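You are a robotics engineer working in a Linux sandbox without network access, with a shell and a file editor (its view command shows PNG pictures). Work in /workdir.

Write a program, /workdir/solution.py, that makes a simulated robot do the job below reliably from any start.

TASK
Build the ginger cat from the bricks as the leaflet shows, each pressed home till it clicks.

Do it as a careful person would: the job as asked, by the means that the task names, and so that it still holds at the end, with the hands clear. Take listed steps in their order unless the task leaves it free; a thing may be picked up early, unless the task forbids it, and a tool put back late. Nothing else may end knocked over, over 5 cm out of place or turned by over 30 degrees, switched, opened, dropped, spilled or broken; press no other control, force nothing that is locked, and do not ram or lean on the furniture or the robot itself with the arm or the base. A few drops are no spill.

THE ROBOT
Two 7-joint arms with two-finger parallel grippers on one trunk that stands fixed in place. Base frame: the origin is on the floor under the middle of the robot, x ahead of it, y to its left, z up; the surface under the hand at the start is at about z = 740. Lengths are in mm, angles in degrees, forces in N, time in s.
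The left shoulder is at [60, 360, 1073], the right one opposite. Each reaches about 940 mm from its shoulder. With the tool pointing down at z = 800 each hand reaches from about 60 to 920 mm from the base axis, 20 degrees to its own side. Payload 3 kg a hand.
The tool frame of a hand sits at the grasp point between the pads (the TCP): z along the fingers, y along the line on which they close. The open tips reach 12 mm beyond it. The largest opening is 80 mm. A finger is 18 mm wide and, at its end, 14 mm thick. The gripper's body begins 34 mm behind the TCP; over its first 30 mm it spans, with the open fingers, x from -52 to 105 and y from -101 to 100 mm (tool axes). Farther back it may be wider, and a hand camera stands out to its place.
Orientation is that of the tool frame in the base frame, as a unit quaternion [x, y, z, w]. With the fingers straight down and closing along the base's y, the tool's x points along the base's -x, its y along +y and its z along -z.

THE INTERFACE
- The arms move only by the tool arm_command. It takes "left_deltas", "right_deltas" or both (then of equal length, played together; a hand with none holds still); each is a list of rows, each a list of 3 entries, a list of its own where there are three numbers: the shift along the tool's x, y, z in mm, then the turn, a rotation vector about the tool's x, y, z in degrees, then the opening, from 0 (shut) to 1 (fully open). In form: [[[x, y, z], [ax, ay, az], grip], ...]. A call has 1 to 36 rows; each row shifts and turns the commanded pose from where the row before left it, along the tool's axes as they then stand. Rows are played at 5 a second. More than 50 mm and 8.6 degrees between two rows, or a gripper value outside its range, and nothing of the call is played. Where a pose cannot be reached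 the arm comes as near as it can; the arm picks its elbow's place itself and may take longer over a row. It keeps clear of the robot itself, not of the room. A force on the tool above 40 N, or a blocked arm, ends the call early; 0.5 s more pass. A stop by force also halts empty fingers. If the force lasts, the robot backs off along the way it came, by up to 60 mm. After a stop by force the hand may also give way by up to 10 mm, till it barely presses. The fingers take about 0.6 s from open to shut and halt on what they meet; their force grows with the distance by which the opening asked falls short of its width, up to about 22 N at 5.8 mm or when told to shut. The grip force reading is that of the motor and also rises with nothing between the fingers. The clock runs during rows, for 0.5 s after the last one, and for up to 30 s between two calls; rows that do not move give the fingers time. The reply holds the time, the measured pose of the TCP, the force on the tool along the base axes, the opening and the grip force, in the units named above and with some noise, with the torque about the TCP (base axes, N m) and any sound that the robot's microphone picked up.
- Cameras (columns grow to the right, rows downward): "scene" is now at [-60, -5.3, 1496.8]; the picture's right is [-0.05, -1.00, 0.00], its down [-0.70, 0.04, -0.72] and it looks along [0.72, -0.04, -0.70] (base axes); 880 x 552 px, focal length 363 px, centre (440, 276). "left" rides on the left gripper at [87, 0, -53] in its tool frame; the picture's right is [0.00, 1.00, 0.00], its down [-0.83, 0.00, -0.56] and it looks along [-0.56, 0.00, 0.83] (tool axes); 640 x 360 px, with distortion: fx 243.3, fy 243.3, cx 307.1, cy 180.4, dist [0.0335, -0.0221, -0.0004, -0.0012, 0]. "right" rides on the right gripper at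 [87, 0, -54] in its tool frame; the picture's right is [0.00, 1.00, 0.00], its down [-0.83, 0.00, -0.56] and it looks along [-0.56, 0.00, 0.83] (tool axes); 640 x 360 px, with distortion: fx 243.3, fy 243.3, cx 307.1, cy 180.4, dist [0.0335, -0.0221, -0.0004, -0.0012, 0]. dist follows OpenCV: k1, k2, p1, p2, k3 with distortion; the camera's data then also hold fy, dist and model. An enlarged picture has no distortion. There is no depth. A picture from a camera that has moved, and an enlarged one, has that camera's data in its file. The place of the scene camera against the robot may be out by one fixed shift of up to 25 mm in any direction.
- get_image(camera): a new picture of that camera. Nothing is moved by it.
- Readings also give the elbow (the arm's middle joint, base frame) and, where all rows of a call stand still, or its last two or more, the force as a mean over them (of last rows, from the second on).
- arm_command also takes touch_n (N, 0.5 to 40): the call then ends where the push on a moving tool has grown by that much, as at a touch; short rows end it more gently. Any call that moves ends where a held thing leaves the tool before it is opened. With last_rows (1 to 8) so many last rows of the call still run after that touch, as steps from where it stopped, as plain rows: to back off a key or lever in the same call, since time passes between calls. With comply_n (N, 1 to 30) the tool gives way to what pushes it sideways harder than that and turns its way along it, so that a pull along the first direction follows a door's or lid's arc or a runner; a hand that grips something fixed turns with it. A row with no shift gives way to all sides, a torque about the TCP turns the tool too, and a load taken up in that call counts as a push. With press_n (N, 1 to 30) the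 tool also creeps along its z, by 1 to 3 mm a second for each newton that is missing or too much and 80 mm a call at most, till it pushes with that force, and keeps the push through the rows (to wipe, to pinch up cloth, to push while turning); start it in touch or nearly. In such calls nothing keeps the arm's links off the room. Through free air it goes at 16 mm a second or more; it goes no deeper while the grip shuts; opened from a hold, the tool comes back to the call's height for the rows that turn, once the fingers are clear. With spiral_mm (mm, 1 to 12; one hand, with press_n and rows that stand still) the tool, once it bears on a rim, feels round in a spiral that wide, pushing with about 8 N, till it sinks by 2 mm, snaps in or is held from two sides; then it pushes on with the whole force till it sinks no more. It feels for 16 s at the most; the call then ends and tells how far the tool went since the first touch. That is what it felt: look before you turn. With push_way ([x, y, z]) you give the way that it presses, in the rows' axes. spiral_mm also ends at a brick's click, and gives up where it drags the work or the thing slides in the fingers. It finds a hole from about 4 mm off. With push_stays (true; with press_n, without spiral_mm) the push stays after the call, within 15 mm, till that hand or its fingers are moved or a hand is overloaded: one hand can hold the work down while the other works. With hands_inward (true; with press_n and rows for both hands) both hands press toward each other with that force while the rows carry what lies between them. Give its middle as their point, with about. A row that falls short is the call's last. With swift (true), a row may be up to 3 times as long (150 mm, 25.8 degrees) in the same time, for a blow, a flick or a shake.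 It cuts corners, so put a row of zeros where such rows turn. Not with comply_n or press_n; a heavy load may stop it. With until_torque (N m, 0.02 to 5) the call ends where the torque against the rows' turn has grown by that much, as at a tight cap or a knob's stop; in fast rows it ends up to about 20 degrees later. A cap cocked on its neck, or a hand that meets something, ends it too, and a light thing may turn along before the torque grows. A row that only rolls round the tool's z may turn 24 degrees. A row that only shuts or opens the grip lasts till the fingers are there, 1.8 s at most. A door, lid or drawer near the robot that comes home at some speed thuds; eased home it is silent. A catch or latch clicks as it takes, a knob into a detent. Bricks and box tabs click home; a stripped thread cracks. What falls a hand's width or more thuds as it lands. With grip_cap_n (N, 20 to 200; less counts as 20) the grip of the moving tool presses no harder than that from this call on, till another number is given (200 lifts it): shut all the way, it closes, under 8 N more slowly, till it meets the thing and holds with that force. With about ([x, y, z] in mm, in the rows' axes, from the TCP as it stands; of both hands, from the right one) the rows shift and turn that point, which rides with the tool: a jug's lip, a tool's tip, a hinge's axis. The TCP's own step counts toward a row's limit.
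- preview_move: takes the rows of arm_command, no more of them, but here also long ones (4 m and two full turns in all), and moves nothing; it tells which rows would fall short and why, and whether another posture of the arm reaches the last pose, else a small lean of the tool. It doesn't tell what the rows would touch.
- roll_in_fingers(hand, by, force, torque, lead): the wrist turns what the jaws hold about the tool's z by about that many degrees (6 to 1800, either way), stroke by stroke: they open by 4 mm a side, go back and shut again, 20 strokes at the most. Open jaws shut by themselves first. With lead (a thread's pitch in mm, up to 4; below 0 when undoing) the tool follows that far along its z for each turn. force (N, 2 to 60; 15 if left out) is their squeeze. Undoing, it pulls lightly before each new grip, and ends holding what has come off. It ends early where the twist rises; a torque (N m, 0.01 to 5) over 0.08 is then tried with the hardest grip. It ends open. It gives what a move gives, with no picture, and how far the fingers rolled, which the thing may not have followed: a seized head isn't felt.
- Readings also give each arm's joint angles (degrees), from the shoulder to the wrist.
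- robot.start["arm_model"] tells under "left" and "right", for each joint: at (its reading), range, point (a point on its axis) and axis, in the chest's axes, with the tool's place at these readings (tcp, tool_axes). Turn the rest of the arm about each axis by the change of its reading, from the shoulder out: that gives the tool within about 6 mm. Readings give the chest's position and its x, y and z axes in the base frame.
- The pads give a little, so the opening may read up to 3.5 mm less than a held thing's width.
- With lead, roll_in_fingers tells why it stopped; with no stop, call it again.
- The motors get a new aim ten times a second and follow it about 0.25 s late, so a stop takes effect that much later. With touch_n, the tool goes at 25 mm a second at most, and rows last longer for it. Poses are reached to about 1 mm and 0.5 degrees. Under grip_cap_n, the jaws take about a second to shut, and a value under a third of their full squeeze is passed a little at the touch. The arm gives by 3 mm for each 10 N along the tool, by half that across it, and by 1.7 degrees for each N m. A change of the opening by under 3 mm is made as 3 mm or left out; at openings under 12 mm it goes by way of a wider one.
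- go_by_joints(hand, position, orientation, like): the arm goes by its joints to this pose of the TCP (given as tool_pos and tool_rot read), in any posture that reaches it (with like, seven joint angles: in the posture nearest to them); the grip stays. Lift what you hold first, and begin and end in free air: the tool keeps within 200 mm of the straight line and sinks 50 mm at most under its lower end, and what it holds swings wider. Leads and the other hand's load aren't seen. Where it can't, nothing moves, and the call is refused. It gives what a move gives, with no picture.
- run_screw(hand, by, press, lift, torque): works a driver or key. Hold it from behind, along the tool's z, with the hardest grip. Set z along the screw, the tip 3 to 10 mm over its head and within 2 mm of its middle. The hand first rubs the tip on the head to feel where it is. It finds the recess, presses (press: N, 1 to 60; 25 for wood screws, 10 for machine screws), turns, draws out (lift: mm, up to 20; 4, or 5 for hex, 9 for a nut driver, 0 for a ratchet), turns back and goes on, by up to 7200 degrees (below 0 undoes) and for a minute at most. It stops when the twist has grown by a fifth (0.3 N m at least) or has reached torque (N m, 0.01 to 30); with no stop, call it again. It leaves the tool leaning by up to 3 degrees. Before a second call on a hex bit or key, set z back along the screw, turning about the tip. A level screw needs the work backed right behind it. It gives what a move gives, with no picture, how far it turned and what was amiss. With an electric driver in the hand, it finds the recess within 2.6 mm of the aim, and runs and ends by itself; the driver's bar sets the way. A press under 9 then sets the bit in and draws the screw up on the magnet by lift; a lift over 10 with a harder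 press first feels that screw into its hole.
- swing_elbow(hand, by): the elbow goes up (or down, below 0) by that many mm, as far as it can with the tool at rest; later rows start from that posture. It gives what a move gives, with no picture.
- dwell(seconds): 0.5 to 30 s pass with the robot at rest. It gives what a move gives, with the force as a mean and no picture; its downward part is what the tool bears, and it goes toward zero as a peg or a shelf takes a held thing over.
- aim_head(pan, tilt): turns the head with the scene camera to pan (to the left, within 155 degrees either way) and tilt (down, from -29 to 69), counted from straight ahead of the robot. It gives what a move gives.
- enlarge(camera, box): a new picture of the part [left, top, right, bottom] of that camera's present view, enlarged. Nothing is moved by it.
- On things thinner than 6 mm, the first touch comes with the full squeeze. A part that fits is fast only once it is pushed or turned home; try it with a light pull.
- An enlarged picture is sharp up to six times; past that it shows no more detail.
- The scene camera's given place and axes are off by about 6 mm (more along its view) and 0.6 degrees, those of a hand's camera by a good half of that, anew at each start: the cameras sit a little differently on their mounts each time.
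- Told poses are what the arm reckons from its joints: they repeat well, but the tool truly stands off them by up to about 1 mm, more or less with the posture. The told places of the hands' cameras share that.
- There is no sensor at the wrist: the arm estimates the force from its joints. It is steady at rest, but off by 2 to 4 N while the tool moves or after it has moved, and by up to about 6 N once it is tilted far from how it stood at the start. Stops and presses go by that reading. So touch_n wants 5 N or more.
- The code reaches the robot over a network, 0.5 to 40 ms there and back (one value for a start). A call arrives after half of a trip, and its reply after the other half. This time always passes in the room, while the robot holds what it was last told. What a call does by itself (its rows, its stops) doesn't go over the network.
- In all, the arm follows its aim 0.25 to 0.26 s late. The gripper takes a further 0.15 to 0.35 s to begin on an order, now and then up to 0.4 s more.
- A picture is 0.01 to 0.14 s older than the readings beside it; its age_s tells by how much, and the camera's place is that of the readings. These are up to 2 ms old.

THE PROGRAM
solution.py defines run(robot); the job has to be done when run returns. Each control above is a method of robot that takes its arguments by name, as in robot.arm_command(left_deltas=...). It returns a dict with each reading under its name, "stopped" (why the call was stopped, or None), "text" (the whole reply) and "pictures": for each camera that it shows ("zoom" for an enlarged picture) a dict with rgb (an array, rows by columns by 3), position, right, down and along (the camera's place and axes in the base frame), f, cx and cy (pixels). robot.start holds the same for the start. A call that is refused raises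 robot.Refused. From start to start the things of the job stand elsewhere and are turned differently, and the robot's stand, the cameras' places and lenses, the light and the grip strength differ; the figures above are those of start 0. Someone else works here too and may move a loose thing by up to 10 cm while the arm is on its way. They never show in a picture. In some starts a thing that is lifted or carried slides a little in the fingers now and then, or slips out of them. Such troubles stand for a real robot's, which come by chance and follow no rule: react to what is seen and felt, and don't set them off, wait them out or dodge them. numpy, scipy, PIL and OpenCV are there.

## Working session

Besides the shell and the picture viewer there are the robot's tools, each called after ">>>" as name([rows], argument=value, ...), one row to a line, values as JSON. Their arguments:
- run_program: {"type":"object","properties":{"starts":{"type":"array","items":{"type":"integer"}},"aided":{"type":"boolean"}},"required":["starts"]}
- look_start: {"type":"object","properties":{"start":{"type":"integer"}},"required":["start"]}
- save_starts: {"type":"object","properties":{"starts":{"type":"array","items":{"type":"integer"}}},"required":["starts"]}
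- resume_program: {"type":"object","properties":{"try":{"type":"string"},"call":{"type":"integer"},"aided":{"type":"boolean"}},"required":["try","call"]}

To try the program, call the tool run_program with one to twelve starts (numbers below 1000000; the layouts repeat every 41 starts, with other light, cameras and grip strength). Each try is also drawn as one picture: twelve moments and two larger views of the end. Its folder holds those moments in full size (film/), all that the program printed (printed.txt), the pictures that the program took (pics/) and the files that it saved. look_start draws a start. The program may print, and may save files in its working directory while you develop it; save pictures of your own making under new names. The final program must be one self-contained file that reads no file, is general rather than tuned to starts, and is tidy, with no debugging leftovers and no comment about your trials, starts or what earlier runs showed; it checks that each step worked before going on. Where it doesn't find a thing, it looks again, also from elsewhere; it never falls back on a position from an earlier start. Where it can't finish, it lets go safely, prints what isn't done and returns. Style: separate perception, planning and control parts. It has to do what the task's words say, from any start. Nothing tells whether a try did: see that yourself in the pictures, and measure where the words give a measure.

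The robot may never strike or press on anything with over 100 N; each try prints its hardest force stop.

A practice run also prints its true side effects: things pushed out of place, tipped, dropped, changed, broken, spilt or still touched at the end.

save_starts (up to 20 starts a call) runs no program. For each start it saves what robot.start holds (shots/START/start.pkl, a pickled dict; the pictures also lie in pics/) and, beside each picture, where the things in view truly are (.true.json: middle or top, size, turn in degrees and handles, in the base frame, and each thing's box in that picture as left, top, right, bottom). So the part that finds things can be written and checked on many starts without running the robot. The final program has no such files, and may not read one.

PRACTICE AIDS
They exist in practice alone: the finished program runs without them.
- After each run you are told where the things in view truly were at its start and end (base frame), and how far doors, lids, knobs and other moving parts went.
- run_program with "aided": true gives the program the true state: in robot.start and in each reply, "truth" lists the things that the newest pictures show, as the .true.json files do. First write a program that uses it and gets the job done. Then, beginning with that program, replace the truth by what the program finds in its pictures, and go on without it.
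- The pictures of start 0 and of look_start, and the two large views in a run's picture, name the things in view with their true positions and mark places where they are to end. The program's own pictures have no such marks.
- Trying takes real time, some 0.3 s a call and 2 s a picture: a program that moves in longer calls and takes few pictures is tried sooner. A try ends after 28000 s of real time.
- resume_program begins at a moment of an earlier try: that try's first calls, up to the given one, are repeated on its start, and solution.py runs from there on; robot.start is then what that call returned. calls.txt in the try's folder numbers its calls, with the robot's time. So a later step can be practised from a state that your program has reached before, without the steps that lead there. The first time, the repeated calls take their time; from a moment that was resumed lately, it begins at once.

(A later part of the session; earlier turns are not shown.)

```bash
cd /workdir; cat src/f_sight.py
```

```text
# ======================================================================================
# Perception: what is known of the table, and the looks that keep it up to date
# ======================================================================================

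class Trouble(Exception):
    """Something is not as expected. place: where to look, if that is known."""

    def __init__(self, message, place=None):
        super().__init__(message)
        self.place = place


class Table:
    """The base with the pieces built so far, the loose pieces and the leaflet."""

    def __init__(self):
        self.base = None
        self.built = 0
        self.pieces = []
        self.leaflet = None

    def cat(self, count=None):
        parts = cat_parts(self.built if count is None else count)
        return [kind.bounds.moved(self.base @ seat) for kind, seat in parts]

    def stand(self):
        return [] if self.leaflet is None else [LEAFLET_STAND.moved(self.leaflet)]

    def obstacles(self, without=None, count=None):
        return self.cat(count) + self.stand() + [piece.bounds for piece in self.pieces if piece is not without]

    def known(self):
        """Kind and pose of every piece whose place is known."""
        built = [(kind, self.base @ seat) for kind, seat in cat_parts(self.built)]
        return built + [(piece.kind, piece.pose) for piece in self.pieces]

    def shortfall(self):
        """For each kind, how many more are needed than are known to lie about."""
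        needed = Counter(step.kind for step in STEPS[self.built:])
        needed.subtract(piece.kind for piece in self.pieces)
        return needed

    def missing(self):
        return list(+self.shortfall())

    def credit(self, piece, shortfall):
        """How far a reading is believed: more if it is well seen, less if its kind is one too many."""
        return piece.support + (shortfall[piece.kind] > 0)

    def note(self, seen):
        """Takes in pieces that were just seen. Of two kinds read at one place, the likelier one stays."""
        for piece in seen:
            rivals = [old for old in self.pieces if piece.overlaps(old)]
            self.pieces = [old for old in self.pieces if old not in rivals]
            shortfall = self.shortfall()
            stronger = [old for old in rivals
                        if old.kind != piece.kind and self.credit(old, shortfall) > self.credit(piece, shortfall)]
            self.pieces += rivals if stronger else [piece]


class Sight:
    """Takes pictures and reads the table's state from them."""

    def __init__(self, robot, arms, table):
        self.robot, self.arms, self.table = robot, arms, table
        self.lenses, self.mounts, self.corrections = {}, {}, {}
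        for name, picture in robot.start["pictures"].items():
            self.lenses[name] = picture["rgb"].shape[1::-1], (picture["cx"], picture["cy"]), picture["f"]
            self.mounts[name] = inverse(self.carrier(name)) @ camera_pose(picture)
            self.corrections[name] = np.eye(4)

    # ---- taking pictures

    def carrier(self, name):
        return self.arms[name].pose if name in self.arms else np.eye(4)

    def pixels(self, name, points):
        """Where a camera's whole picture would show these points now."""
        _, centre, focal_length = self.lenses[name]
        local = apply(inverse(self.carrier(name) @ self.mounts[name] @ self.corrections[name]), points)
        return centre + focal_length * local[:, :2] / np.maximum(local[:, 2:], 20)

    def enlarge(self, name, pixels):
        """A view of the part of a camera's picture that holds these pixels."""
        size = np.array(self.lenses[name][0])
        low, high = pixels.min(axis=0).clip(0, size), pixels.max(axis=0).clip(0, size)
        span = size * max(np.max((high - low) / size), 1 / 5)
        corner = np.clip((low + high - span) / 2, 0, size - span)
        reply = self.robot.enlarge(camera=name, box=[int(round(edge)) for edge in (*corner, *corner + span)])
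        view = View(reply["pictures"]["zoom"], self.corrections[name])
        if name in self.arms:
            view.tool = self.arms[name].pose
            view.blockers = [solid.moved(view.tool) for solid in finger_solids(self.arms[name].gap)]
        return view

    def look(self, name, points):
        return self.enlarge(name, self.pixels(name, points))

    def overview(self, name="scene"):
        return self.look(name, box((520, 1080), (-420, 280), (TABLE_Z, TABLE_Z + 120)))

    # ---- the table as a whole

    def sight_base(self, name, margin, height_doubt):
        """The camera's told pose and the bare base as this camera sees it, for solve_camera."""
        x, y = BASE.half + margin
        view = self.look(name, apply(self.table.base, box((-x, x), (-y, y), [0])))
        fit = find_base(view, 0, height_doubt)
        return fit and (view.told, inverse(view.pose) @ facing_like(fit.pose, self.table.base))

    def follow_base(self, name):
        """Takes note if the base has been moved."""
        table = self.table
        fit = find_base(self.look(name, apply(table.base, square(170, (0, 90)))), table.built)
        if fit:
            seen = facing_like(fit.pose, table.base)
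            if gap(seen, table.base) > 3 or abs(wrap(yaw_of(seen) - yaw_of(table.base))) > 1.5:
                table.base = seen

    def survey(self):
        """Finds the leaflet and the loose pieces with the scene camera; the arms are out of the way."""
        table, overview = self.table, self.overview()
        leaflet = find_leaflet(overview)
        if leaflet:
            table.leaflet = leaflet.pose
        overview = overview.behind(table.cat())
        table.pieces = [piece for piece in table.pieces
                        if not piece.standing or not overview.shows(piece.corners, -np.inf).all()]
        pixels = self.pixels("scene", box((520, 1010), (-600, 450), [TABLE_Z]))
        low, high, size = pixels.min(axis=0), pixels.max(axis=0), np.array([205, 128])
        counts = np.ceil((high - low - size) / (size - (50, 35))).clip(min=0).astype(int) + 1
        for corner in itertools.product(*map(np.linspace, low, high - size, counts)):
            self.read_pieces(self.enlarge("scene", np.array([corner, corner + size])))

    # ---- loose pieces

    def read_pieces(self, view):
        """Notes the pieces in a view that stand on the table."""
        table = self.table
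        others = table.cat() + table.stand() + [piece.bounds for piece in table.pieces if not piece.standing]
        seen = find_pieces(view, [solid.corners for solid in others])
        table.note(seen)
        return [piece for piece in seen if piece in table.pieces]

    def read_stray(self, view, kind, guesses):
        """Notes a piece of this kind in a view, however it lies."""
        piece = find_stray(view, kind, self.table.known(), guesses)
        self.table.pieces += [piece] if piece else []
        return piece

    def read_again(self, view, piece):
        self.table.pieces.remove(piece)
        for seen in self.read_pieces(view) if piece.standing else ():
            if seen.kind == piece.kind and gap(seen.pose, piece.pose) < 20:
                if seen.support > 0.68:
                    return seen
                self.table.pieces.remove(seen)
        return self.read_stray(view, piece.kind, [piece.pose]) if piece.kind in self.table.missing() else None

    def look_at_piece(self, side, piece):
        """The piece as the hand's camera finds it now, near where it was, or None."""
        view = self.look(side, piece.corners.mean(axis=0) + square(piece.radius + 35))
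        seen = self.read_again(view, piece)
        if seen and seen.standing and seen.kind.form == "tile":
            seen.pose = true_side_up(view, seen)
        return seen

    def look_for_missing(self, side, place):
        """Looks for the missing pieces round a place."""
        table = self.table
        view = self.look(side, place + square(130))
        self.read_pieces(view)
        view.blockers += table.stand()
        colours = Colours(view)
        for kind in table.missing():
            patches = stray_blobs(view, colours, kind, table.known())
            spots = [view.on_level(centre_of(blob), TABLE_Z + BRICK / 2) for blob in patches]
            for spot in sorted(spots, key=lambda spot: np.linalg.norm(spot - place))[:3]:
                close = self.look(side, spot + square(np.linalg.norm(kind.half) + 30))
                if self.read_stray(close, kind, ()):
                    break

    # ---- the piece in hand, and its seat

    @staticmethod
    def read_hold(view, kind, hold):
        """The pose of a held piece in the tool frame; between the pads it can only slide and swing."""
        across = np.abs(hold[1, :3]) > 0.7
        fits = []
        for swing in (0, 9):
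            fitter = EdgeFitter(view, piece_model(kind), view.tool @ hold)
            fitter.search(np.r_[np.where(across, 1.6, 6.4), np.where(across, swing, 0)])
            fitter.refine(np.r_[np.where(across, 1.0, 3.0), np.where(across, 0.5 + swing / 3, 0.5)])
            fits.append(fitter.result())
        fit = fits[int(fits[1].support > fits[0].support + 0.06)]
        return Fit(inverse(view.tool) @ fit.pose, fit.support, fit.shown)

    def read_cat(self, view):
        """Notes where the cat is in a close view of it. A slight lean takes up the camera's error at its top."""
        level = level_pose(*self.table.base[:3, 3], yaw_of(self.table.base))
        fitter = EdgeFitter(view, cat_model(self.table.built), level).search((5, 5, 0, 0, 0, 2))
        fit = fitter.refine((9, 9, 2, 0, 0, 9)).refine((9, 9, 2, 1, 1, 9)).result()
        if fit.support < 0.5:
            self.follow_base("right")
            raise Trouble("the cat is not where it was")
        self.table.base = fit.pose

    def view_of_seat(self, step, pose):
        """A view of a piece at this pose together with the cat round its seat."""
        around = apply(self.table.base @ step.seat @ turn(z=step.yaw), box((-24, 60), (-45, 45), [0]))
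        return self.look("right", np.vstack([apply(pose, step.kind.bounds.corners), around]))

    def look_at_seat(self, step, hold):
        """Finds the held piece and the cat in one picture. Gives the hold."""
        view = self.view_of_seat(step, self.arms["right"].pose @ hold)
        held = self.read_hold(view.behind(self.table.cat()), step.kind, hold)
        if held.support < 0.45:
            raise Trouble("the {} is not in the fingers as it was taken".format(step.kind))
        self.read_cat(view.behind([step.kind.bounds.moved(view.tool @ held.pose)]))
        return held.pose

    def stands_proud(self, step):
        """Whether the piece that was added last is seen to stand over its seat."""
        table = self.table
        view = self.view_of_seat(step, table.base @ step.seat)
        self.read_cat(view.behind(table.cat()[-1:]))
        seat = table.base @ step.seat
        fitter = EdgeFitter(view.behind(table.cat()[:-1]), piece_model(step.kind), shift(z=1.6) @ seat)
        fit = fitter.search((0, 0.8, 3.2, 0, 0, 0)).refine((0.05, 0.5, 9, 0.2, 0.2, 0.1)).result()
        return fit.support > 0.5 and fit.pose[2, 3] - seat[2, 3] > 1.8
```

```bash
cd /workdir; cat src/g_plan.py
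```

```text
# ======================================================================================
# Planning: clearances and grasps
# ======================================================================================

APPROACH = 70.0
PAD_MIDDLE = 3.3
FORCE_PER_STUD = 2.4
HARDEST = 30.0
LOW_TIPS, HIGH_TIPS = 1.2, 6.5
PITCHES = (0, -15, 15, -26, 25, 33, -34, 40, -42)


def edge_balls(solids, spacing, radius):
    """Balls along the edges of these bodies."""
    points = [np.linspace(start, end, int(np.linalg.norm(end - start) / spacing) + 2)
              for solid in solids for start, end, _, _ in solid.edges()]
    return np.insert(np.unique(np.vstack(points).round(3), axis=0), 3, radius, axis=1)


@lru_cache(maxsize=None)
def hand_balls(opening):
    return np.vstack([edge_balls(finger_solids(opening), 5, 1.0), HAND_BALLS])


@lru_cache(maxsize=None)
def piece_balls(kind):
    return edge_balls([kind.bounds], 8, 0.0)


def moved_balls(pose, balls):
    return np.column_stack([apply(pose, balls[:, :3]), balls[:, 3]])


def lowest(balls):
    return (balls[:, 2] - balls[:, 3]).min()


class Room:
    """Tells how far the robot keeps from a set of obstacles."""

    def __init__(self, solids):
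        most = max(len(solid.planes) for solid in solids)
        self.planes = np.array([np.resize(solid.planes, (most, 4)) for solid in solids])

    def distances(self, points):
        return (self.planes[..., :3] @ points.T + self.planes[..., 3:]).max(axis=1).min(axis=0)

    def clearance(self, balls):
        return (self.distances(balls[:, :3]) - balls[:, 3]).min()

    def for_arm(self, side, tool, opening):
        """The clearance of fingers, gripper, wrist and forearm, also from the table top."""
        wrist = wrist_of(tool, side)
        forearm = [[*wrist + share * (SHOULDER[side] - wrist), 68] for share in (0, 0.1, 0.2, 0.3)]
        balls = np.vstack([moved_balls(tool, hand_balls(opening)), forearm])
        return min(self.clearance(balls), lowest(balls[balls[:, 3] > 5]) - TABLE_Z)

    def for_approach(self, side, tool, opening):
        """The clearance on the way in along the fingers; below 0 also if that is out of reach."""
        least = np.inf if min(reach_left(tool @ shift(z=-back), side) for back in (0, APPROACH)) > 6 else -np.inf
        for back in (0, 20, APPROACH):
            if least > 0:
                least = min(least, self.for_arm(side, tool @ shift(z=-back), opening))
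        return least


@dataclass
class Grasp:
    """A way to take a piece, or with no width to push it. hold: the piece's pose in the tool frame."""
    side: str
    tool: np.ndarray
    hold: np.ndarray
    width: float
    cost: float
    opening: float = 0.0


def fitted(grasp, room):
    """The grasp with an opening that keeps clear of the neighbours, or None."""
    for spare, cost in ((12, 0), (6, 8)) if grasp.width else ((0, 0),):
        opening = round(grasp.width + spare)
        clearance = room.for_approach(grasp.side, grasp.tool, opening)
        if clearance > 0.1:
            return replace(grasp, opening=opening, cost=grasp.cost + cost + 2 * max(0, 4 - clearance))
    return None


def building_grasps(piece, step):
    """The grasps from which the right hand can set a piece on the cat.

    The fingers close across the cat, with the camera on the side of its head.
    """
    kind = piece.kind
    tips = HIGH_TIPS if kind.height == BRICK else LOW_TIPS
    hold = inverse(turn(z=180 - step.yaw) @ shift(-step.grip_at, 0, tips + TIP) @ DOWN)
    for yaw in range(0, 360, kind.period) if piece.standing else ():
        tool = piece.pose @ turn(z=yaw) @ inverse(hold)
        yield Grasp("right", tool, hold, 2 * kind.half[1], abs(tool_numbers(tool, "right")[3] - 60) / 40)


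def fingers_have_room(step, hold):
    """Whether the fingers stay off the neighbour and off what lies under a piece that they hold so."""
    corners = apply(turn(z=step.yaw) @ inverse(hold), finger_solids(0)[0].corners)
    floor = -0.6 if step.bricks_below else STUD_HEIGHT
    return corners[:, 2].min() > floor and (corners[:, 0] * step.beside).max() < step.kind.half[0] + 0.5


def touched_hold(hold, rise):
    """A seen hold, moved along the camera's ray so that it agrees with the piece resting on the studs."""
    error = np.clip(STUD_HEIGHT - 0.25 - rise, -1, 1)
    return shift(0.9 * error, 0, -error) @ hold


def fingertips_on(step):
    """The tool's pose, in a piece's frame, with the shut fingers on the part of its top that bears on studs."""
    kind = step.kind
    along, up = (6.5, kind.height) if kind.form == "slope" else (step.grip_at, kind.bounds.corners[:, 2].max())
    return shift(along, 0, up + TIP) @ turn(z=180 - step.yaw) @ DOWN


def press_forces(step):
    """The force that presses a piece home, and the most that is tried. The narrow ones stand on overhangs."""
    force = FORCE_PER_STUD * studs_under(step) + 4
    return force, force + 2 if step.kind.columns == 1 else min(force + 12, HARDEST)


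def level_axes(piece):
    """The headings of those of a piece's axes that lie about level, both ways; at least of one."""
    slopes = np.abs(piece.pose[2, :3])
    axes = piece.pose[:3, :3].T[slopes <= max(0.45, slopes.min())]
    return [heading(axis * way) for axis in axes for way in (1, -1)]


def lifted_to(tool, height):
    """The shift that brings the lowest corner of the fingers to this height."""
    return shift(z=height - apply(tool, finger_solids(0)[0].corners)[:, 2].min())


def plain_grasps(piece, skews=(0,), shares=(0, -0.2, 0.2), pitches=PITCHES):
    """The grasps of either hand on a piece, however it lies. Taken askew, it turns as the fingers shut."""
    corners = piece.corners
    middle = apply(piece.pose, piece.kind.body.corners).mean(axis=0)
    for closing, skew in itertools.product(level_axes(piece), skews):
        frame = shift(*middle) @ turn(z=closing + skew - 90)
        length, width, _ = np.ptp(apply(inverse(frame), corners), axis=0)
        for pitch, share, rise in itertools.product(pitches, shares, (0, 6)) if width + 12 <= WIDEST else ():
            tool = frame @ shift(x=share * length) @ DOWN @ turn(y=pitch) @ shift(z=-PAD_MIDDLE)
            tool = shift(z=max(lifted_to(tool, corners[:, 2].min() + LOW_TIPS)[2, 3], 0) + rise) @ tool
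            hold = inverse(tool) @ piece.pose
            if piece.kind.body.distance(apply(inverse(hold), [0, 0, PAD_MIDDLE])) < 7.5:
                cost = 0.5 * abs(pitch) + 0.6 * abs(share) * length + 0.1 * width + rise + 0.5 * abs(skew)
                yield from (Grasp(side, tool, hold, width, cost) for side in SHOULDER)


def strained_grasps(piece):
    """Grasps for a piece at the very end of the reach: askew, or by its end."""
    return plain_grasps(piece, (0, -12, 12, -24, 24), (0, -0.2, 0.2, -0.36, 0.36), (-26, 25, 33, 40))


def fingertip_poses(piece, way):
    """Hands, poses of their fingertips over a piece, and costs, for moving it on this heading."""
    frame = shift(*piece.corners.mean(axis=0)) @ turn(z=way)
    width = np.ptp(apply(inverse(frame), piece.corners)[:, 1])
    for yaw, pitch, share in itertools.product(range(0, 360, 30), PITCHES, (0, -0.25, 0.25)):
        tool = frame @ shift(y=share * width) @ turn(z=yaw) @ DOWN @ turn(y=pitch) @ shift(9 * np.sign(pitch), 0, -TIP)
        cost = 0.3 * abs(pitch) + 60 * abs(share) + 8 * bool(yaw % 90)
        yield from ((side, tool, cost) for side in SHOULDER if reach_left(tool, side) > 0)


def pushes(piece, way):
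    """Poses of the shut fingers behind a piece, from which they push it on this heading."""
    heights, own = piece.corners[:, 2], Room([piece.bounds])
    back = shift(*apply(turn(z=way), [-3, 0, 0]))
    for side, tool, cost in fingertip_poses(piece, way):
        tool = lifted_to(tool, max(heights.max() - 11, heights.min() + 2)) @ tool
        while own.clearance(moved_balls(tool, hand_balls(0))) < 2:
            tool, cost = back @ tool, cost + 0.6
        yield Grasp(side, tool, None, 0, cost)


def drags(piece, way):
    """Poses of the shut fingers bearing on a piece's top, from which they draw it on this heading."""
    for side, tool, cost in fingertip_poses(piece, way):
        yield Grasp(side, lifted_to(tool, piece.corners[:, 2].max() - 2.8) @ tool, None, 0, cost)


def upright_before(tool, side):
    """An easy pose over the table, from which the hand can lean into this one."""
    place = SHOULDER[side][:2] + 620 * outward(tool, side)
    return tool_pose((*place, TABLE_Z + 190), tool_numbers(tool, side)[3])


def remoteness(pose):
    return min(gap(pose, shift(*shoulder)) for shoulder in SHOULDER.values())


def turns_needed(kind, pose):
    """How many turns it takes to stand a piece up that is let go at this pose.

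    A flat one does not stay on its edge, and the longest cannot be taken by its ends.
    """
    _, across, up = kind.face_under(pose)
    awkward = kind.height == FLAT or abs(across) > 0.9 and 2 * kind.half[0] + 12 > WIDEST
    return 0 if up < -0.9 else 2 if up > 0.5 or awkward else 1


@dataclass
class Release:
    """A way to let a piece go: the tool's pose over the origin, and the turns still needed on average."""
    tool: np.ndarray
    turns: float
    cost: float


@lru_cache(maxsize=4096)
def releases(kind, hold):
    """The ways to let go of a piece that is held so; the hand's body stays over the table."""
    options = []
    for pitch in PITCHES + (48, 58, 69, 80, 90):
        tool = DOWN @ turn(y=pitch)
        pose = tool @ np.reshape(hold, (4, 4))
        touching = -apply(pose, piece_model(kind).corners)[:, 2].min()
        height = max(4 - lowest(moved_balls(tool, HAND_BALLS)), lifted_to(tool, 0.9)[2, 3], touching)
        fall, rocking = height - touching, np.linalg.norm(swing(-pose[2, :3], kind.face_under(pose)))
        turns = np.mean([turns_needed(kind, turn(y=error * (10 + fall / 4)) @ pose) for error in (-1, 0, 1)])
        options.append(Release(shift(z=TABLE_Z + height + 0.3) @ tool, turns, 100 * turns + 1.5 * fall + 0.4 * rocking))
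    return options


def letting_go(kind, grasp):
    """The way to let a piece go from this grasp: gently, and as near to upright as can be."""
    return min(releases(kind, tuple(grasp.hold.round(3).ravel())), key=lambda release: release.cost)


def righting_grasps(piece):
    """The grasps from which a fallen piece can be let go nearer to upright."""
    for grasp in () if piece.standing else plain_grasps(piece, shares=(0, -0.2, 0.2, -0.33, 0.33)):
        release = reach_left(grasp.tool, grasp.side) > 6 and letting_go(piece.kind, grasp)
        if release and release.turns < turns_needed(piece.kind, piece.pose) - 0.5:
            yield replace(grasp, cost=grasp.cost + 4 * release.cost)


# ======================================================================================
# Planning: what to do next
# ======================================================================================

@dataclass
class Move:
    """A piece is added to the cat, or carried or pushed till the tool is at the pose end."""
    action: str
    piece: Piece
    grasp: Grasp
    end: np.ndarray = None


class Planner:
    """Chooses moves, free places and ways from what is known of the table."""

    def __init__(self, table):
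        self.table = table
        self.ground = None
        self.spots = None
        self.failed = []
        self.crowded = None

    def mark_out_ground(self):
        """Pieces are set down only among the places where things lay, so surely on the table."""
        places = [piece.pose[:2, 3] for piece in self.table.pieces]
        places = np.vstack([*places, apply(self.table.base, square(110))[:, :2]])
        self.ground = Solid([(*place, TABLE_Z + up) for place in places for up in (-99, 99)])
        grid = box(*map(np.arange, places.min(axis=0), places.max(axis=0), (15, 15)), [TABLE_Z + 3])
        self.spots = grid[self.ground.distance(grid) < 0]

    def due(self, kind):
        """The last step for which a piece of this kind is wanted."""
        return max(index for index, step in enumerate(STEPS) if step.kind == kind)

    def usable(self, grasps, room):
        """Those of these grasps that have room and have not failed before, the plainest first."""
        for grasp in sorted(grasps, key=lambda grasp: grasp.cost):
            if not any(np.abs(to_vector(inverse(tool) @ grasp.tool)).max() < 5 for tool in self.failed):
                yield from filter(None, [fitted(grasp, room)])

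    def best_building_grasp(self, piece, index, room):
        grasps = self.usable(building_grasps(piece, STEPS[index]), room)
        return min(grasps, key=lambda grasp: grasp.cost, default=None)

    def add(self, piece):
        """The move that adds this piece to the cat straight from where it lies, or None."""
        if piece.kind == STEPS[self.table.built].kind:
            grasp = self.best_building_grasp(piece, self.table.built, Room(self.table.obstacles(piece)))
            return grasp and Move("add", piece, grasp)
        return None

    def free_spots(self, piece, room):
        """The spots within the right hand's reach with room round this piece, near and roomy ones first."""
        free = room.distances(self.spots) - piece.radius
        cost = np.linalg.norm(self.spots - piece.pose[:3, 3], axis=1) - 8 * np.minimum(free, 35)
        if not piece.standing:
            cost += 4 * np.maximum(self.ground.distance(self.spots), -60)
        good = (free > 8) & (np.linalg.norm(self.spots - SHOULDER["right"], axis=1) < 840)
        if self.crowded is not None and self.crowded.kind != piece.kind:
            good &= np.linalg.norm(self.spots - self.crowded.pose[:3, 3], axis=1) > 140
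        return [self.spots[index, :2] for index in np.argsort(cost) if good[index]]

    def lies_well(self, piece, index, room):
        """Whether a piece can be taken from where it lies: for building, or to be turned further."""
        if not piece.standing:
            easy = (grasp for grasp in righting_grasps(piece) if reach_left(grasp.tool, grasp.side) > 20)
            return any(self.usable(easy, room))
        grasp = self.best_building_grasp(piece, index, room)
        return grasp is not None and grasp.cost < 5

    def set_down(self, piece, grasps):
        """The carry by one of these grasps to where the piece lies well, or None."""
        index = self.table.built if piece.kind == STEPS[self.table.built].kind else self.due(piece.kind)
        room, later = (Room(self.table.obstacles(piece, count)) for count in (None, max(index, self.table.built)))
        ways = [(grasp, letting_go(piece.kind, grasp).tool) for grasp in grasps]
        spots = self.free_spots(piece, room) if grasps else []
        for spot in spots[:20] + spots[20::8]:
            for change, (grasp, release) in itertools.product(sorted(range(-150, 181, 30), key=abs), ways):
                let_go = turn(z=tool_numbers(grasp.tool, grasp.side)[3] + change) @ release
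                end = shift(*spot - apply(let_go @ grasp.hold, piece_model(piece.kind).middle)[:2]) @ let_go
                if (room.for_approach(grasp.side, end, grasp.opening) > 2.5
                        and self.lies_well(settled(piece.kind, end @ grasp.hold), index, later)):
                    return Move("carry", piece, grasp, end)
        return None

    def carry(self, piece, grasps_of=plain_grasps):
        grasps = [grasp for grasp in grasps_of(piece) if reach_left(grasp.tool, grasp.side) > 0]
        grasps = itertools.islice(self.usable(grasps, Room(self.table.obstacles(piece))), 12)
        return self.set_down(piece, sorted(grasps, key=lambda grasp: grasp.cost)[:6])

    def push(self, piece, starts_of=pushes):
        """The shortest push to where the piece can be taken, else one that brings it nearer, else None."""
        room = Room(self.table.obstacles(piece))
        balls = moved_balls(piece.pose, piece_balls(piece.kind))
        needed = min(2.0, room.clearance(balls) - 1)
        headings = [axis + change for axis in level_axes(piece)[:1] for change in range(0, 360, 90)]
        ways = {way: list(itertools.islice(self.usable(starts_of(piece, way), room), 12)) for way in headings}
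        best, nearest = None, remoteness(piece.pose) - 12
        for distance, way in itertools.product(range(10, 131, 10), headings):
            travel = shift(*apply(turn(z=way), [distance, 0, 0]))
            moved = Piece(piece.kind, travel @ piece.pose)
            free = room.clearance(moved_balls(travel, balls)) > needed and self.ground.distance(moved.pose[:3, 3]) < 25
            ways[way] = [start for start in ways[way] if free and room.for_approach(start.side, travel @ start.tool, 0) > 1]
            if ways[way] and distance > 10:
                move = Move("push", piece, ways[way][0], travel @ ways[way][0].tool)
                easy = (grasp for grasp in plain_grasps(moved, shares=[0]) if reach_left(grasp.tool, grasp.side) > 20)
                if any(self.usable(easy, room)):
                    return move
                if remoteness(moved.pose) < nearest:
                    best, nearest = move, remoteness(moved.pose)
        return best

    def move_for(self, *pieces):
        """The plainest move that can be made with any of these pieces, or None."""
        plans = (self.add, partial(self.carry, grasps_of=righting_grasps), self.carry, self.push,
                 partial(self.carry, grasps_of=strained_grasps), partial(self.push, starts_of=drags))
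        return next(filter(None, (plan(piece) for plan in plans for piece in pieces)), None)

    def walled_in(self, piece):
        """Whether the cat will have grown too tall beside this piece by the time it is wanted."""
        room = Room(self.table.cat(self.due(piece.kind)))
        grasps = plain_grasps(piece, shares=[0], pitches=(0, -15, 15))
        return gap(piece.pose, self.table.base) < 240 and not any(self.usable(grasps, room))

    def next_move(self):
        """First fallen and walled-in pieces, then the leaflet's next one, or else what lies in its way."""
        table, wanted = self.table, STEPS[self.table.built].kind
        self.crowded = None
        pieces = sorted(table.pieces, key=lambda piece: gap(piece.pose, table.base))
        alike = [piece for piece in pieces if piece.kind == wanted]
        move = self.move_for(*(piece for piece in pieces if not piece.standing))
        move = move or self.move_for(*filter(self.walled_in, pieces))
        move = move or self.move_for(*alike)
        for self.crowded in () if move else alike:
            near = [piece for piece in pieces if 0 < gap(piece.pose, self.crowded.pose) < 135]
            move = self.move_for(*sorted(near, key=lambda piece: gap(piece.pose, self.crowded.pose)))
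            if move:
                break
        if not move:
            raise Trouble(("there is no way to take the {}" if alike else "no {} is in sight").format(wanted))
        return move

    def press(self, step):
        """A hand and the pose in which its shut fingers bear on a piece of the cat, or None."""
        table = self.table
        top = table.base @ step.seat @ fingertips_on(step)
        level = step.kind.bounds.moved(table.base @ step.seat).corners[:, 2].max()
        higher = [solid for solid in table.obstacles() if solid.corners[:, 2].max() > level + 1.5]
        room = Room(higher + table.cat(0))
        poses = ((side, top @ turn(z=yaw)) for side in ("right", "left") for yaw in (0, 180))
        return next((pose for pose in poses if room.for_approach(*pose, 0) > 0.1), None)

    def search_places(self):
        """Places from round which all of the ground can be seen, those near the cat first."""
        low, high = self.spots.min(axis=0)[:2] + 60, self.spots.max(axis=0)[:2] - 60
        places = box(*map(np.linspace, low, high, np.ceil((high - low) / 220).astype(int) + 1), [TABLE_Z])
        return sorted(places, key=lambda place: gap(shift(*place), self.table.base))

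    def stands(self, place):
        """Hands and poses from which their camera sees a place: from the front, and from either side."""
        room = Room(self.table.obstacles())
        side = "left" if place[1] > 120 else "right"
        out = outward(shift(*place), side)
        for yaw in heading(out) + np.array([0, -80, 80]) * OUTWARD[side]:
            tools = [tool_pose((*place[:2] - back * out, TABLE_Z + height), yaw)
                     for height in range(110, 291, 30) for back in (0, 40, 80, 120)]
            good = (tool for tool in tools if reach_left(tool, side) > 10 and room.for_arm(side, tool, WIDEST) > 30)
            yield from ((side, tool) for tool in itertools.islice(good, 1))

    def way(self, side, start, goal, opening, load=None):
        """Poses to pass on the way between two poses: no higher than the things between them ask."""
        room = Room(self.table.obstacles())
        margin = 30 if len(self.table.missing()) > (load is not None) else 12
        for height in np.arange(min(start[2, 3], goal[2, 3]), TABLE_Z + 330, 15):
            ends = [shift(z=max(height - pose[2, 3], 0)) @ pose for pose in (start, goal)]
            poses = tool_path(*ends, side, np.linspace(0, 1, 25))
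            clear = np.array([room.for_arm(side, pose, opening) for pose in poses])
            if load is not None:
                clear = np.minimum(clear, [room.clearance(moved_balls(pose, load)) for pose in poses])
            if clear.min() >= max(min(margin, clear[0] - 1, clear[-1] - 1), 4):
                break
        return [*ends, goal]
```

```bash
cd /workdir; cat src/h_control.py
```

```text
# ======================================================================================
# Control
# ======================================================================================

TOUCH = 9.0
STIFFNESS = 1.75
OUTWARD_GIVE = 0.3
RUB_DEPTH = 2.4
RUB_RADIUS = 1.6


class Arm:
    """One arm: its readings, the pose that it was last told to take, and its moves."""

    def __init__(self, robot, side):
        self.robot, self.side = robot, side
        self.clicks = self.pops = 0
        self.read(robot.start)
        self.aim, self.plain_joints = self.pose, self.joints
        self.opening = min(self.gap, WIDEST)

    def read(self, reply):
        self.pose = shift(*reply[self.side + "_tool_pos"])
        self.pose[:3, :3] = Rotation.from_quat(reply[self.side + "_tool_rot"]).as_matrix()
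        self.force = np.array(reply.get(self.side + "_mean force", reply[self.side + "_force"]))
        self.gap = reply[self.side + "_opening"]
        self.joints = list(reply[self.side + "_joint angles"])
        self.stopped = reply.get("stopped")
        self.clicks += "click" in str(reply.get("heard"))
        self.pops += "pop" in str(reply.get("heard"))

    def rows(self, poses):
        """The argument that takes this arm through these poses, and the aim that it ends with."""
        rows, aim = [], self.aim
        for pose in poses:
            change = to_vector(inverse(aim) @ pose).round(1)
            rows.append([change[:3].tolist(), change[3:].tolist(), round(self.opening / WIDEST, 2)])
            aim = aim @ from_vector(change)
        return {self.side + "_deltas": rows}, aim

    def reaches(self, goals):
        """Whether the robot's preview lets the arm go through these poses."""
        shares = np.linspace(0, 1, 36 // len(goals) + 1)[1:]
        legs = zip([self.aim] + goals, goals)
        rows, _ = self.rows([pose for start, goal in legs for pose in tool_path(start, goal, self.side, shares)])
        return "fall short" not in self.robot.preview_move(**rows)["text"]

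    def play(self, poses, **options):
        """Plays a row for each pose. False if the arm was stopped or fell short on the way."""
        for first in range(0, len(poses), 36):
            rows, aim = self.rows(poses[first:first + 36])
            self.read(self.robot.arm_command(**rows, **options))
            error, load = to_vector(inverse(aim) @ self.pose), np.linalg.norm(self.force)
            if np.linalg.norm(error[:3]) > 5 + load or np.linalg.norm(error[3:]) > 3 + load / 5:
                self.stopped = self.stopped or "it fell short"
            self.aim = self.pose if self.stopped else aim
            if self.stopped:
                return False
        return True

    def glide(self, goals, stride=40.0, **options):
        """Goes through these poses, each leg begun and ended gently. False if the arm was stopped."""
        poses, start = [], self.aim
        for goal in goals:
            change = tool_numbers(goal, self.side) - tool_numbers(start, self.side)
            count = max(np.linalg.norm(change[:3]) / stride, (abs(change[3]) + np.linalg.norm(change[4:])) / 8)
            if count > 1e-3:
                speeds = np.ones(int(np.ceil(count)) + 1)
                speeds[[0, -1]] = 0.5
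                poses += tool_path(start, goal, self.side, np.cumsum(speeds) / speeds.sum())
            start = goal
        far = np.linalg.norm(start[:3, 3] - self.aim[:3, 3]) > 20
        arrived = self.play(poses + [start], **options)
        if arrived and far and not options:
            # The robot's own aim drifts from the sum of the rows; the measured pose shows by how much.
            self.aim = self.aim @ from_vector(0.35 * to_vector(inverse(self.aim) @ self.pose))
        return arrived

    def move(self, goals, stride=40.0):
        if not self.glide(goals, stride):
            raise Trouble("the {} arm was stopped: {}".format(self.side, self.stopped))

    def raise_elbow(self):
        """Swings the elbow back up if it has wandered aside, where it could meet the room."""
        if abs(np.sin(np.radians(self.joints[1:3])).prod()) > 0.35:
            with suppress(self.robot.Refused):
                self.read(self.robot.swing_elbow(hand=self.side, by=300))
                self.aim = self.pose

    def untwist(self):
        """Brings the arm back to its plain posture if its upper arm or forearm has rolled over."""
        if max(abs(self.joints[2]), abs(self.joints[4])) > 90:
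            quaternion = Rotation.from_matrix(self.aim[:3, :3]).as_quat()
            with suppress(self.robot.Refused):
                self.read(self.robot.go_by_joints(hand=self.side, position=self.aim[:3, 3].tolist(),
                                                  orientation=quaternion.tolist(), like=self.plain_joints))
                self.aim = self.pose

    def grip(self, opening):
        self.opening = opening
        self.play([self.aim] * 3)

    def pressing(self, pose, depth):
        """The aim that presses straight down at a pose, though the arm gives outward under the load."""
        return shift(*-OUTWARD_GIVE * depth * outward(pose, self.side), -depth) @ pose

    def rub(self, touch):
        """Bears lightly on what it touches at this pose and circles, so that a brick drops over the studs."""
        radii = RUB_RADIUS * np.r_[np.linspace(0, 1, 17), np.linspace(1, 0, 7), 0]
        angles = np.arange(len(radii)) * np.pi / 4
        centre = self.pressing(touch, RUB_DEPTH)
        down = tool_path(self.aim, shift(z=1) @ touch, self.side, (0.5, 1)) + [self.pressing(touch, 1)]
        circles = [shift(r * np.cos(angle), r * np.sin(angle)) @ centre for r, angle in zip(radii, angles)]
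        if not self.play(down + circles):
            raise Trouble("the piece could not be laid on the studs: {}".format(self.stopped))

    def press(self, force, most):
        """Presses down, and harder up to the most if the work sinks, till it clicks. Gives how far it sank.

        What can bear it gets a firmer push after the click, so that it sits deep.
        """
        clicks, height, sunk = self.clicks, self.pose[2, 3], 0.0
        depth = height - self.aim[2, 3]
        touch = self.pressing(self.aim, -depth)
        home, sturdy = False, most > force + 5
        for _ in range(9):
            deeper = sunk + force / STIFFNESS
            depths = *np.linspace(depth, deeper, int(abs(deeper - depth) / 1.5) + 2)[1:], deeper, deeper
            sinking = np.minimum(depths, sunk + 1.5)
            if not self.play([self.pressing(shift(z=-down) @ touch, z - down) for z, down in zip(depths, sinking)]):
                raise Trouble("the press was stopped: {}".format(self.stopped))
            depth, before, sunk = deeper, sunk, height - self.pose[2, 3]
            stalled, bedded = sunk - before < 0.6, home
            home = self.clicks > clicks and (sunk > 2.2 or stalled)
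            if (bedded or not sturdy) if home else stalled and (sunk < 0.6 or force >= most):
                break
            force = min(force + 5 * (stalled or home), most)
        self.glide([shift(z=-0.3) @ self.pose], stride=6)
        return sunk
```

```bash
cd /workdir; cat src/i_job.py
```

```text
# ======================================================================================
# The job
# ======================================================================================

PATIENCE = 20
BEFORE_SEAT = 70.0


class Builder:
    """Carries out the leaflet's steps, and checks each of them."""

    def __init__(self, robot):
        self.errors = Trouble, robot.Refused
        self.table = Table()
        self.arms = {side: Arm(robot, side) for side in SHOULDER}
        self.sight = Sight(robot, self.arms, self.table)
        self.planner = Planner(self.table)
        self.carrying = None
        self.mended = 0
        self.doubts = []

    # ---- moving about

    def way_to(self, side, goal):
        arm, start, load = self.arms[side], self.arms[side].aim, None
        if self.table.base is None:
            return [goal]
        if self.carrying and self.carrying.grasp.side == side:
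            start = shift(z=20) @ start
            load = moved_balls(self.carrying.grasp.hold, piece_balls(self.carrying.piece.kind))
        return [start] + self.planner.way(side, start, goal, round(max(arm.opening, arm.gap)), load)

    def travel(self, side, goal):
        """Goes to a pose over what is in between; if the wrist cannot lean on that way, by an upright pose."""
        arm, stride = self.arms[side], 30 if self.carrying else 40
        way = self.way_to(side, goal)
        if tilt_of(goal @ DOWN) > 5 and not arm.reaches(way):
            arm.move(self.way_to(side, upright_before(goal, side)), stride)
            way = self.way_to(side, goal)
        arm.move(way, stride)

    def park(self, *sides):
        for side in sides:
            rest = tool_pose((570, 520 * OUTWARD[side], TABLE_Z + 240), 0)
            if gap(self.arms[side].aim, rest) > 5:
                self.arms[side].raise_elbow()
                self.travel(side, rest)
                self.arms[side].untwist()

    def use(self, side):
        """An arm, with the other one out of its way."""
        self.park("left" if side == "right" else "right")
        return self.arms[side]

    # ---- getting one's bearings

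    def find_work(self):
        """Finds the base and the leaflet roughly: with the scene camera, or else with a hand's."""
        base = leaflet = None
        self.park(*self.arms)
        for name in ("scene", "right", "left"):
            if name in self.arms:
                self.use(name)
                self.travel(name, tool_pose((520, 100 * OUTWARD[name], TABLE_Z + 260), 0) @ turn(y=-15))
            view = self.sight.overview(name)
            fit = find_base(view, 0, 30) if base is None else None
            if fit:
                base = level_pose(*view.on_level(view.project(fit.pose[:3, 3]), TABLE_Z), yaw_of(fit.pose))
            leaflet = leaflet or find_leaflet(view)
            if base is not None and leaflet:
                self.table.base, self.table.leaflet = facing_like(base, turn(z=-90)), shift(x=-25) @ leaflet.pose
                return
        raise Trouble("the base or the leaflet is not in sight")

    def calibrate_hand(self, side, stands, base_doubt):
        """Finds a hand camera's true place by looking at the bare base from several stands."""
        self.use(side)
        sightings = []
        for offset, yaw, pitch in stands:
            self.travel(side, tool_pose(self.table.base[:3, 3] + offset, yaw) @ turn(y=pitch))
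            sighting = self.sight.sight_base(side, 12 if sightings else 40, 10)
            if sighting:
                sightings.append(sighting)
                correction, base, misfit = solve_camera(sightings, (3.5, 0.4), self.table.base, base_doubt)
                if side == "right":
                    self.table.base, self.sight.corrections[side] = base, correction
        if len(sightings) < 3 or misfit > 0.8:
            raise Trouble("the base was not seen alike from all stands")
        self.sight.corrections[side] = correction

    def get_bearings(self):
        table, sight = self.table, self.sight
        self.find_work()
        self.calibrate_hand("right", [((-60, 0, 130), 0, 0), ((-50, 0, 115), 0, 25), ((-50, 0, 115), -50, 0),
                                      ((-40, -20, 115), 90, 20), ((-50, -20, 115), 150, 0)], 50)
        self.calibrate_hand("left", [((-110, 110, 130), yaw, 0) for yaw in (0, -50, -110)], 1.5)
        self.park("left")
        sighting = sight.sight_base("scene", 60, 30)
        if not sighting:
            raise Trouble("the scene camera does not see the base")
        sight.corrections["scene"] = solve_camera([sighting], (15, 0.6), table.base, 0.1)[0]
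        sight.survey()
        self.planner.mark_out_ground()
        self.search()

    # ---- finding pieces

    def seek(self, place):
        """Looks round a place with a hand's camera, from up to three sides, till no piece is missing."""
        place = np.r_[place[:2], TABLE_Z]
        for side, stand in self.planner.stands(place):
            arm = self.use(side)
            arm.raise_elbow()
            arm.opening = WIDEST
            self.travel(side, stand)
            self.sight.look_for_missing(side, place)
            if not self.table.missing():
                break

    def search(self):
        """Goes over the table with the hands' cameras while pieces are missing."""
        for place in self.planner.search_places():
            if self.table.missing():
                self.seek(place)

    def come_over(self, piece, grasp):
        """Brings the hand over a piece, and gives the piece as it lies now."""
        arm = self.use(grasp.side)
        arm.raise_elbow()
        arm.opening = max(grasp.opening, 28)
        self.travel(grasp.side, grasp.tool @ shift(z=-APPROACH))
        seen = self.sight.look_at_piece(grasp.side, piece)
        if seen is None:
            raise Trouble("the {} is no longer there".format(piece.kind), piece.pose[:3, 3])
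        return seen

    # ---- taking, carrying and pushing

    def back_out(self, arm, opening):
        arm.grip(opening)
        self.carrying = None
        arm.move([arm.aim @ shift(z=-APPROACH)], stride=20)

    def give_up_grasp(self, move, reason):
        self.back_out(self.arms[move.grasp.side], move.grasp.opening)
        self.table.pieces.remove(move.piece)
        raise Trouble("{} the {}".format(reason, move.piece.kind), move.piece.pose[:3, 3])

    def reach(self, move):
        """Brings the fingers down to a piece, ready to stop at a touch."""
        grasp, arm = move.grasp, self.use(move.grasp.side)
        arm.opening = grasp.opening
        self.travel(grasp.side, grasp.tool @ shift(z=-36))
        if not arm.glide([grasp.tool], stride=5, touch_n=TOUCH):
            self.give_up_grasp(move, "the fingers met something by")
        return arm

    def take(self, move):
        arm = self.reach(move)
        arm.grip(0)
        if not min(2 * move.piece.kind.half.min(), move.grasp.width) - 6 < arm.gap < move.grasp.width + 2:
            self.give_up_grasp(move, "the fingers missed")
        self.table.pieces.remove(move.piece)
        self.carrying = move

    def set_down(self, move):
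        arm, kind, goal = self.arms[move.grasp.side], move.piece.kind, move.end @ move.grasp.hold
        self.travel(arm.side, shift(z=32) @ move.end)
        arm.glide([move.end], stride=5, touch_n=TOUCH - 3)
        arm.grip(move.grasp.opening)
        self.carrying = None
        arm.move([shift(z=50) @ arm.aim], stride=15)
        if move.piece.standing:
            self.table.note([settled(kind, goal)])
        else:
            self.seek(goal[:3, 3])

    def carry(self, move):
        self.take(move)
        self.set_down(move)

    def push(self, move):
        arm = self.reach(move)
        travel = move.end[:3, 3] - move.grasp.tool[:3, 3]
        self.table.pieces.remove(move.piece)
        arm.glide([move.end], stride=5, touch_n=TOUCH)
        clear = shift(*-4 * travel / np.linalg.norm(travel)) @ arm.aim
        arm.move([clear, clear @ shift(z=-APPROACH)], stride=20)
        if not move.piece.standing:
            self.sight.follow_base(arm.side)
        self.seek(move.piece.pose[:3, 3] + travel)

    # ---- building

    def over_seat(self, step, hold, rise, aside=0.0, before=0.0):
        """The tool's pose with the piece over its seat: aside from its neighbour, before it toward the robot."""
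        return self.table.base @ shift(-aside * step.beside, -before, rise) @ step.seat @ inverse(hold)

    def checked(self, step, hold):
        """The hold, if the fingers can still set the piece on its seat."""
        if abs(2 * step.kind.half[1] - 0.5 - self.arms["right"].gap) > 3 or not fingers_have_room(step, hold):
            raise Trouble("the {} has slid too far in the fingers".format(step.kind))
        return hold

    def come_to_seat(self, step, hold):
        rise = max(12, 40 - step.seat[2, 3])
        self.travel("right", self.over_seat(step, hold, rise, 3, BEFORE_SEAT))
        hold = self.checked(step, self.sight.look_at_seat(step, hold))
        self.arms["right"].move([self.over_seat(step, hold, up, 3) for up in (rise, 12)], stride=14)
        return self.checked(step, self.sight.look_at_seat(step, hold))

    def seat(self, step, hold):
        """Works the held piece on to its studs. True if it clicked there."""
        arm, (force, most) = self.arms["right"], press_forces(step)
        for attempt in range(6):
            clicks = arm.clicks
            arm.rub(self.over_seat(step, hold, STUD_HEIGHT))
            sunk = arm.press(min(force + 3 * attempt, most), most)
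            clicked = arm.clicks > clicks
            if clicked and sunk > 1.5:
                return True
            try:
                hold = self.sight.look_at_seat(step, hold)
            except Trouble:
                if clicked or sunk > 1.5:
                    return clicked
                raise
            rise = arm.pose[2, 3] - self.over_seat(step, hold, 0)[2, 3]
            if rise < 2:
                return clicked
            hold = self.checked(step, touched_hold(hold, rise))
            arm.move([shift(z=2.5) @ arm.aim, self.over_seat(step, hold, STUD_HEIGHT + 2.5)], stride=4)
        arm.move([self.over_seat(step, hold, 12, 2)], stride=4)
        raise Trouble("the {} does not go on its studs".format(step.kind))

    def press_on_top(self, step):
        """Presses a piece that is on its studs with the shut fingers, if they reach it. True if it clicked."""
        pose = self.planner.press(step)
        if pose is None:
            return False
        arm, top, (_, most) = self.use(pose[0]), pose[1], press_forces(step)
        arm.opening, clicks = 0, arm.clicks
        self.travel(arm.side, shift(z=40) @ top)
        arm.move([shift(z=6) @ top], stride=10)
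        arm.glide([top], stride=2, touch_n=5)
        arm.press(most, most)
        arm.move([shift(z=40) @ top], stride=10)
        arm.grip(44)
        return arm.clicks > clicks

    def check_home(self, step, clicked):
        """Looks at a piece that was let go on its studs, and presses it again if it is not home."""
        if clicked and not self.sight.stands_proud(step):
            return
        clicked = self.press_on_top(step) or clicked
        if not clicked or self.sight.stands_proud(step):
            self.doubts.append("the {} of step {} may not be home".format(step.kind, step.number))

    def pops(self):
        return sum(arm.pops for arm in self.arms.values())

    def mend(self):
        """After a joint has popped open: presses on the wide pieces, the nearest first, till it clicks again."""
        built = STEPS[:self.table.built]
        wide = sorted((step for step in built if step.kind.columns > 1), key=lambda step: gap(step.seat, built[-1].seat))
        if not any(self.press_on_top(step) for step in wide):
            self.doubts.append("a joint was heard to open, and not to close again")
        self.mended = self.pops()

    def add(self, move):
        step, arm = STEPS[self.table.built], self.arms["right"]
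        self.take(move)
        clicked = self.seat(step, self.come_to_seat(step, move.grasp.hold))
        self.table.built += 1
        self.carrying = None
        arm.grip(move.grasp.width + 12)
        arm.glide([shift(z=45) @ arm.aim], stride=15)
        self.check_home(step, clicked)

    def advance(self):
        """Makes one move, after a close look at the piece that it is about."""
        move = self.planner.next_move()
        try:
            move = self.planner.move_for(self.come_over(move.piece, move.grasp))
            if move:
                {"add": self.add, "carry": self.carry, "push": self.push}[move.action](move)
        except Trouble:
            self.planner.failed.append(move.grasp.tool)
            raise

    # ---- troubles

    def empty_hand(self):
        """Sets down a piece that is still held. Gives the place where it was lost, if it was."""
        move, arm = self.carrying, self.arms[self.carrying.grasp.side]
        arm.grip(0)
        piece = Piece(move.piece.kind, arm.pose @ move.grasp.hold)
        if arm.gap > 5:
            self.carrying = back = Move("put back", piece, move.grasp, move.grasp.tool)
            grasps = [] if move.action == back.action else [replace(move.grasp, tool=arm.pose)]
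            self.set_down(self.planner.set_down(piece, grasps) or back)
            return None
        self.back_out(arm, move.grasp.opening)
        return piece.pose[:3, 3]

    def recover(self, place):
        """Empties the hand, and brings what is known of the table up to date."""
        if self.carrying:
            place = self.empty_hand()
        if place is not None:
            self.seek(place)
        if place is None or self.table.missing():
            self.park(*self.arms)
            self.sight.follow_base("scene")
            self.sight.survey()
            self.search()

    def build(self):
        """Goes on while there is progress. Gives the last trouble, if the cat was not finished."""
        trouble, pending, idle = None, False, 0
        while (self.table.built < len(STEPS) or self.pops() > self.mended) and idle < PATIENCE:
            built = self.table.built
            try:
                if self.planner.ground is None:
                    idle += PATIENCE // 4
                    self.get_bearings()
                    idle = 0
                elif pending:
                    self.recover(getattr(trouble, "place", None))
                elif self.pops() > self.mended:
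                    self.mend()
                else:
                    self.advance()
                pending = False
            except self.errors as error:
                trouble, pending = error, True
            idle = 0 if self.table.built > built else idle + 1
        return trouble

    def finish(self):
        """Lets go of what is held, and takes both hands away from the work."""
        for _ in range(3):
            try:
                if self.carrying:
                    self.empty_hand()
                self.park(*self.arms)
                return
            except self.errors:
                continue


def run(robot):
    builder = Builder(robot)
    trouble = builder.build()
    builder.finish()
    left = STEPS[builder.table.built:]
    for doubt in builder.doubts:
        print("Not sure:", doubt)
    if left:
        print("Not done: {} pieces, from the {} of step {} on; {}.".format(len(left), left[0].kind, left[0].number, trouble))
    else:
        print("The cat is built.")
```

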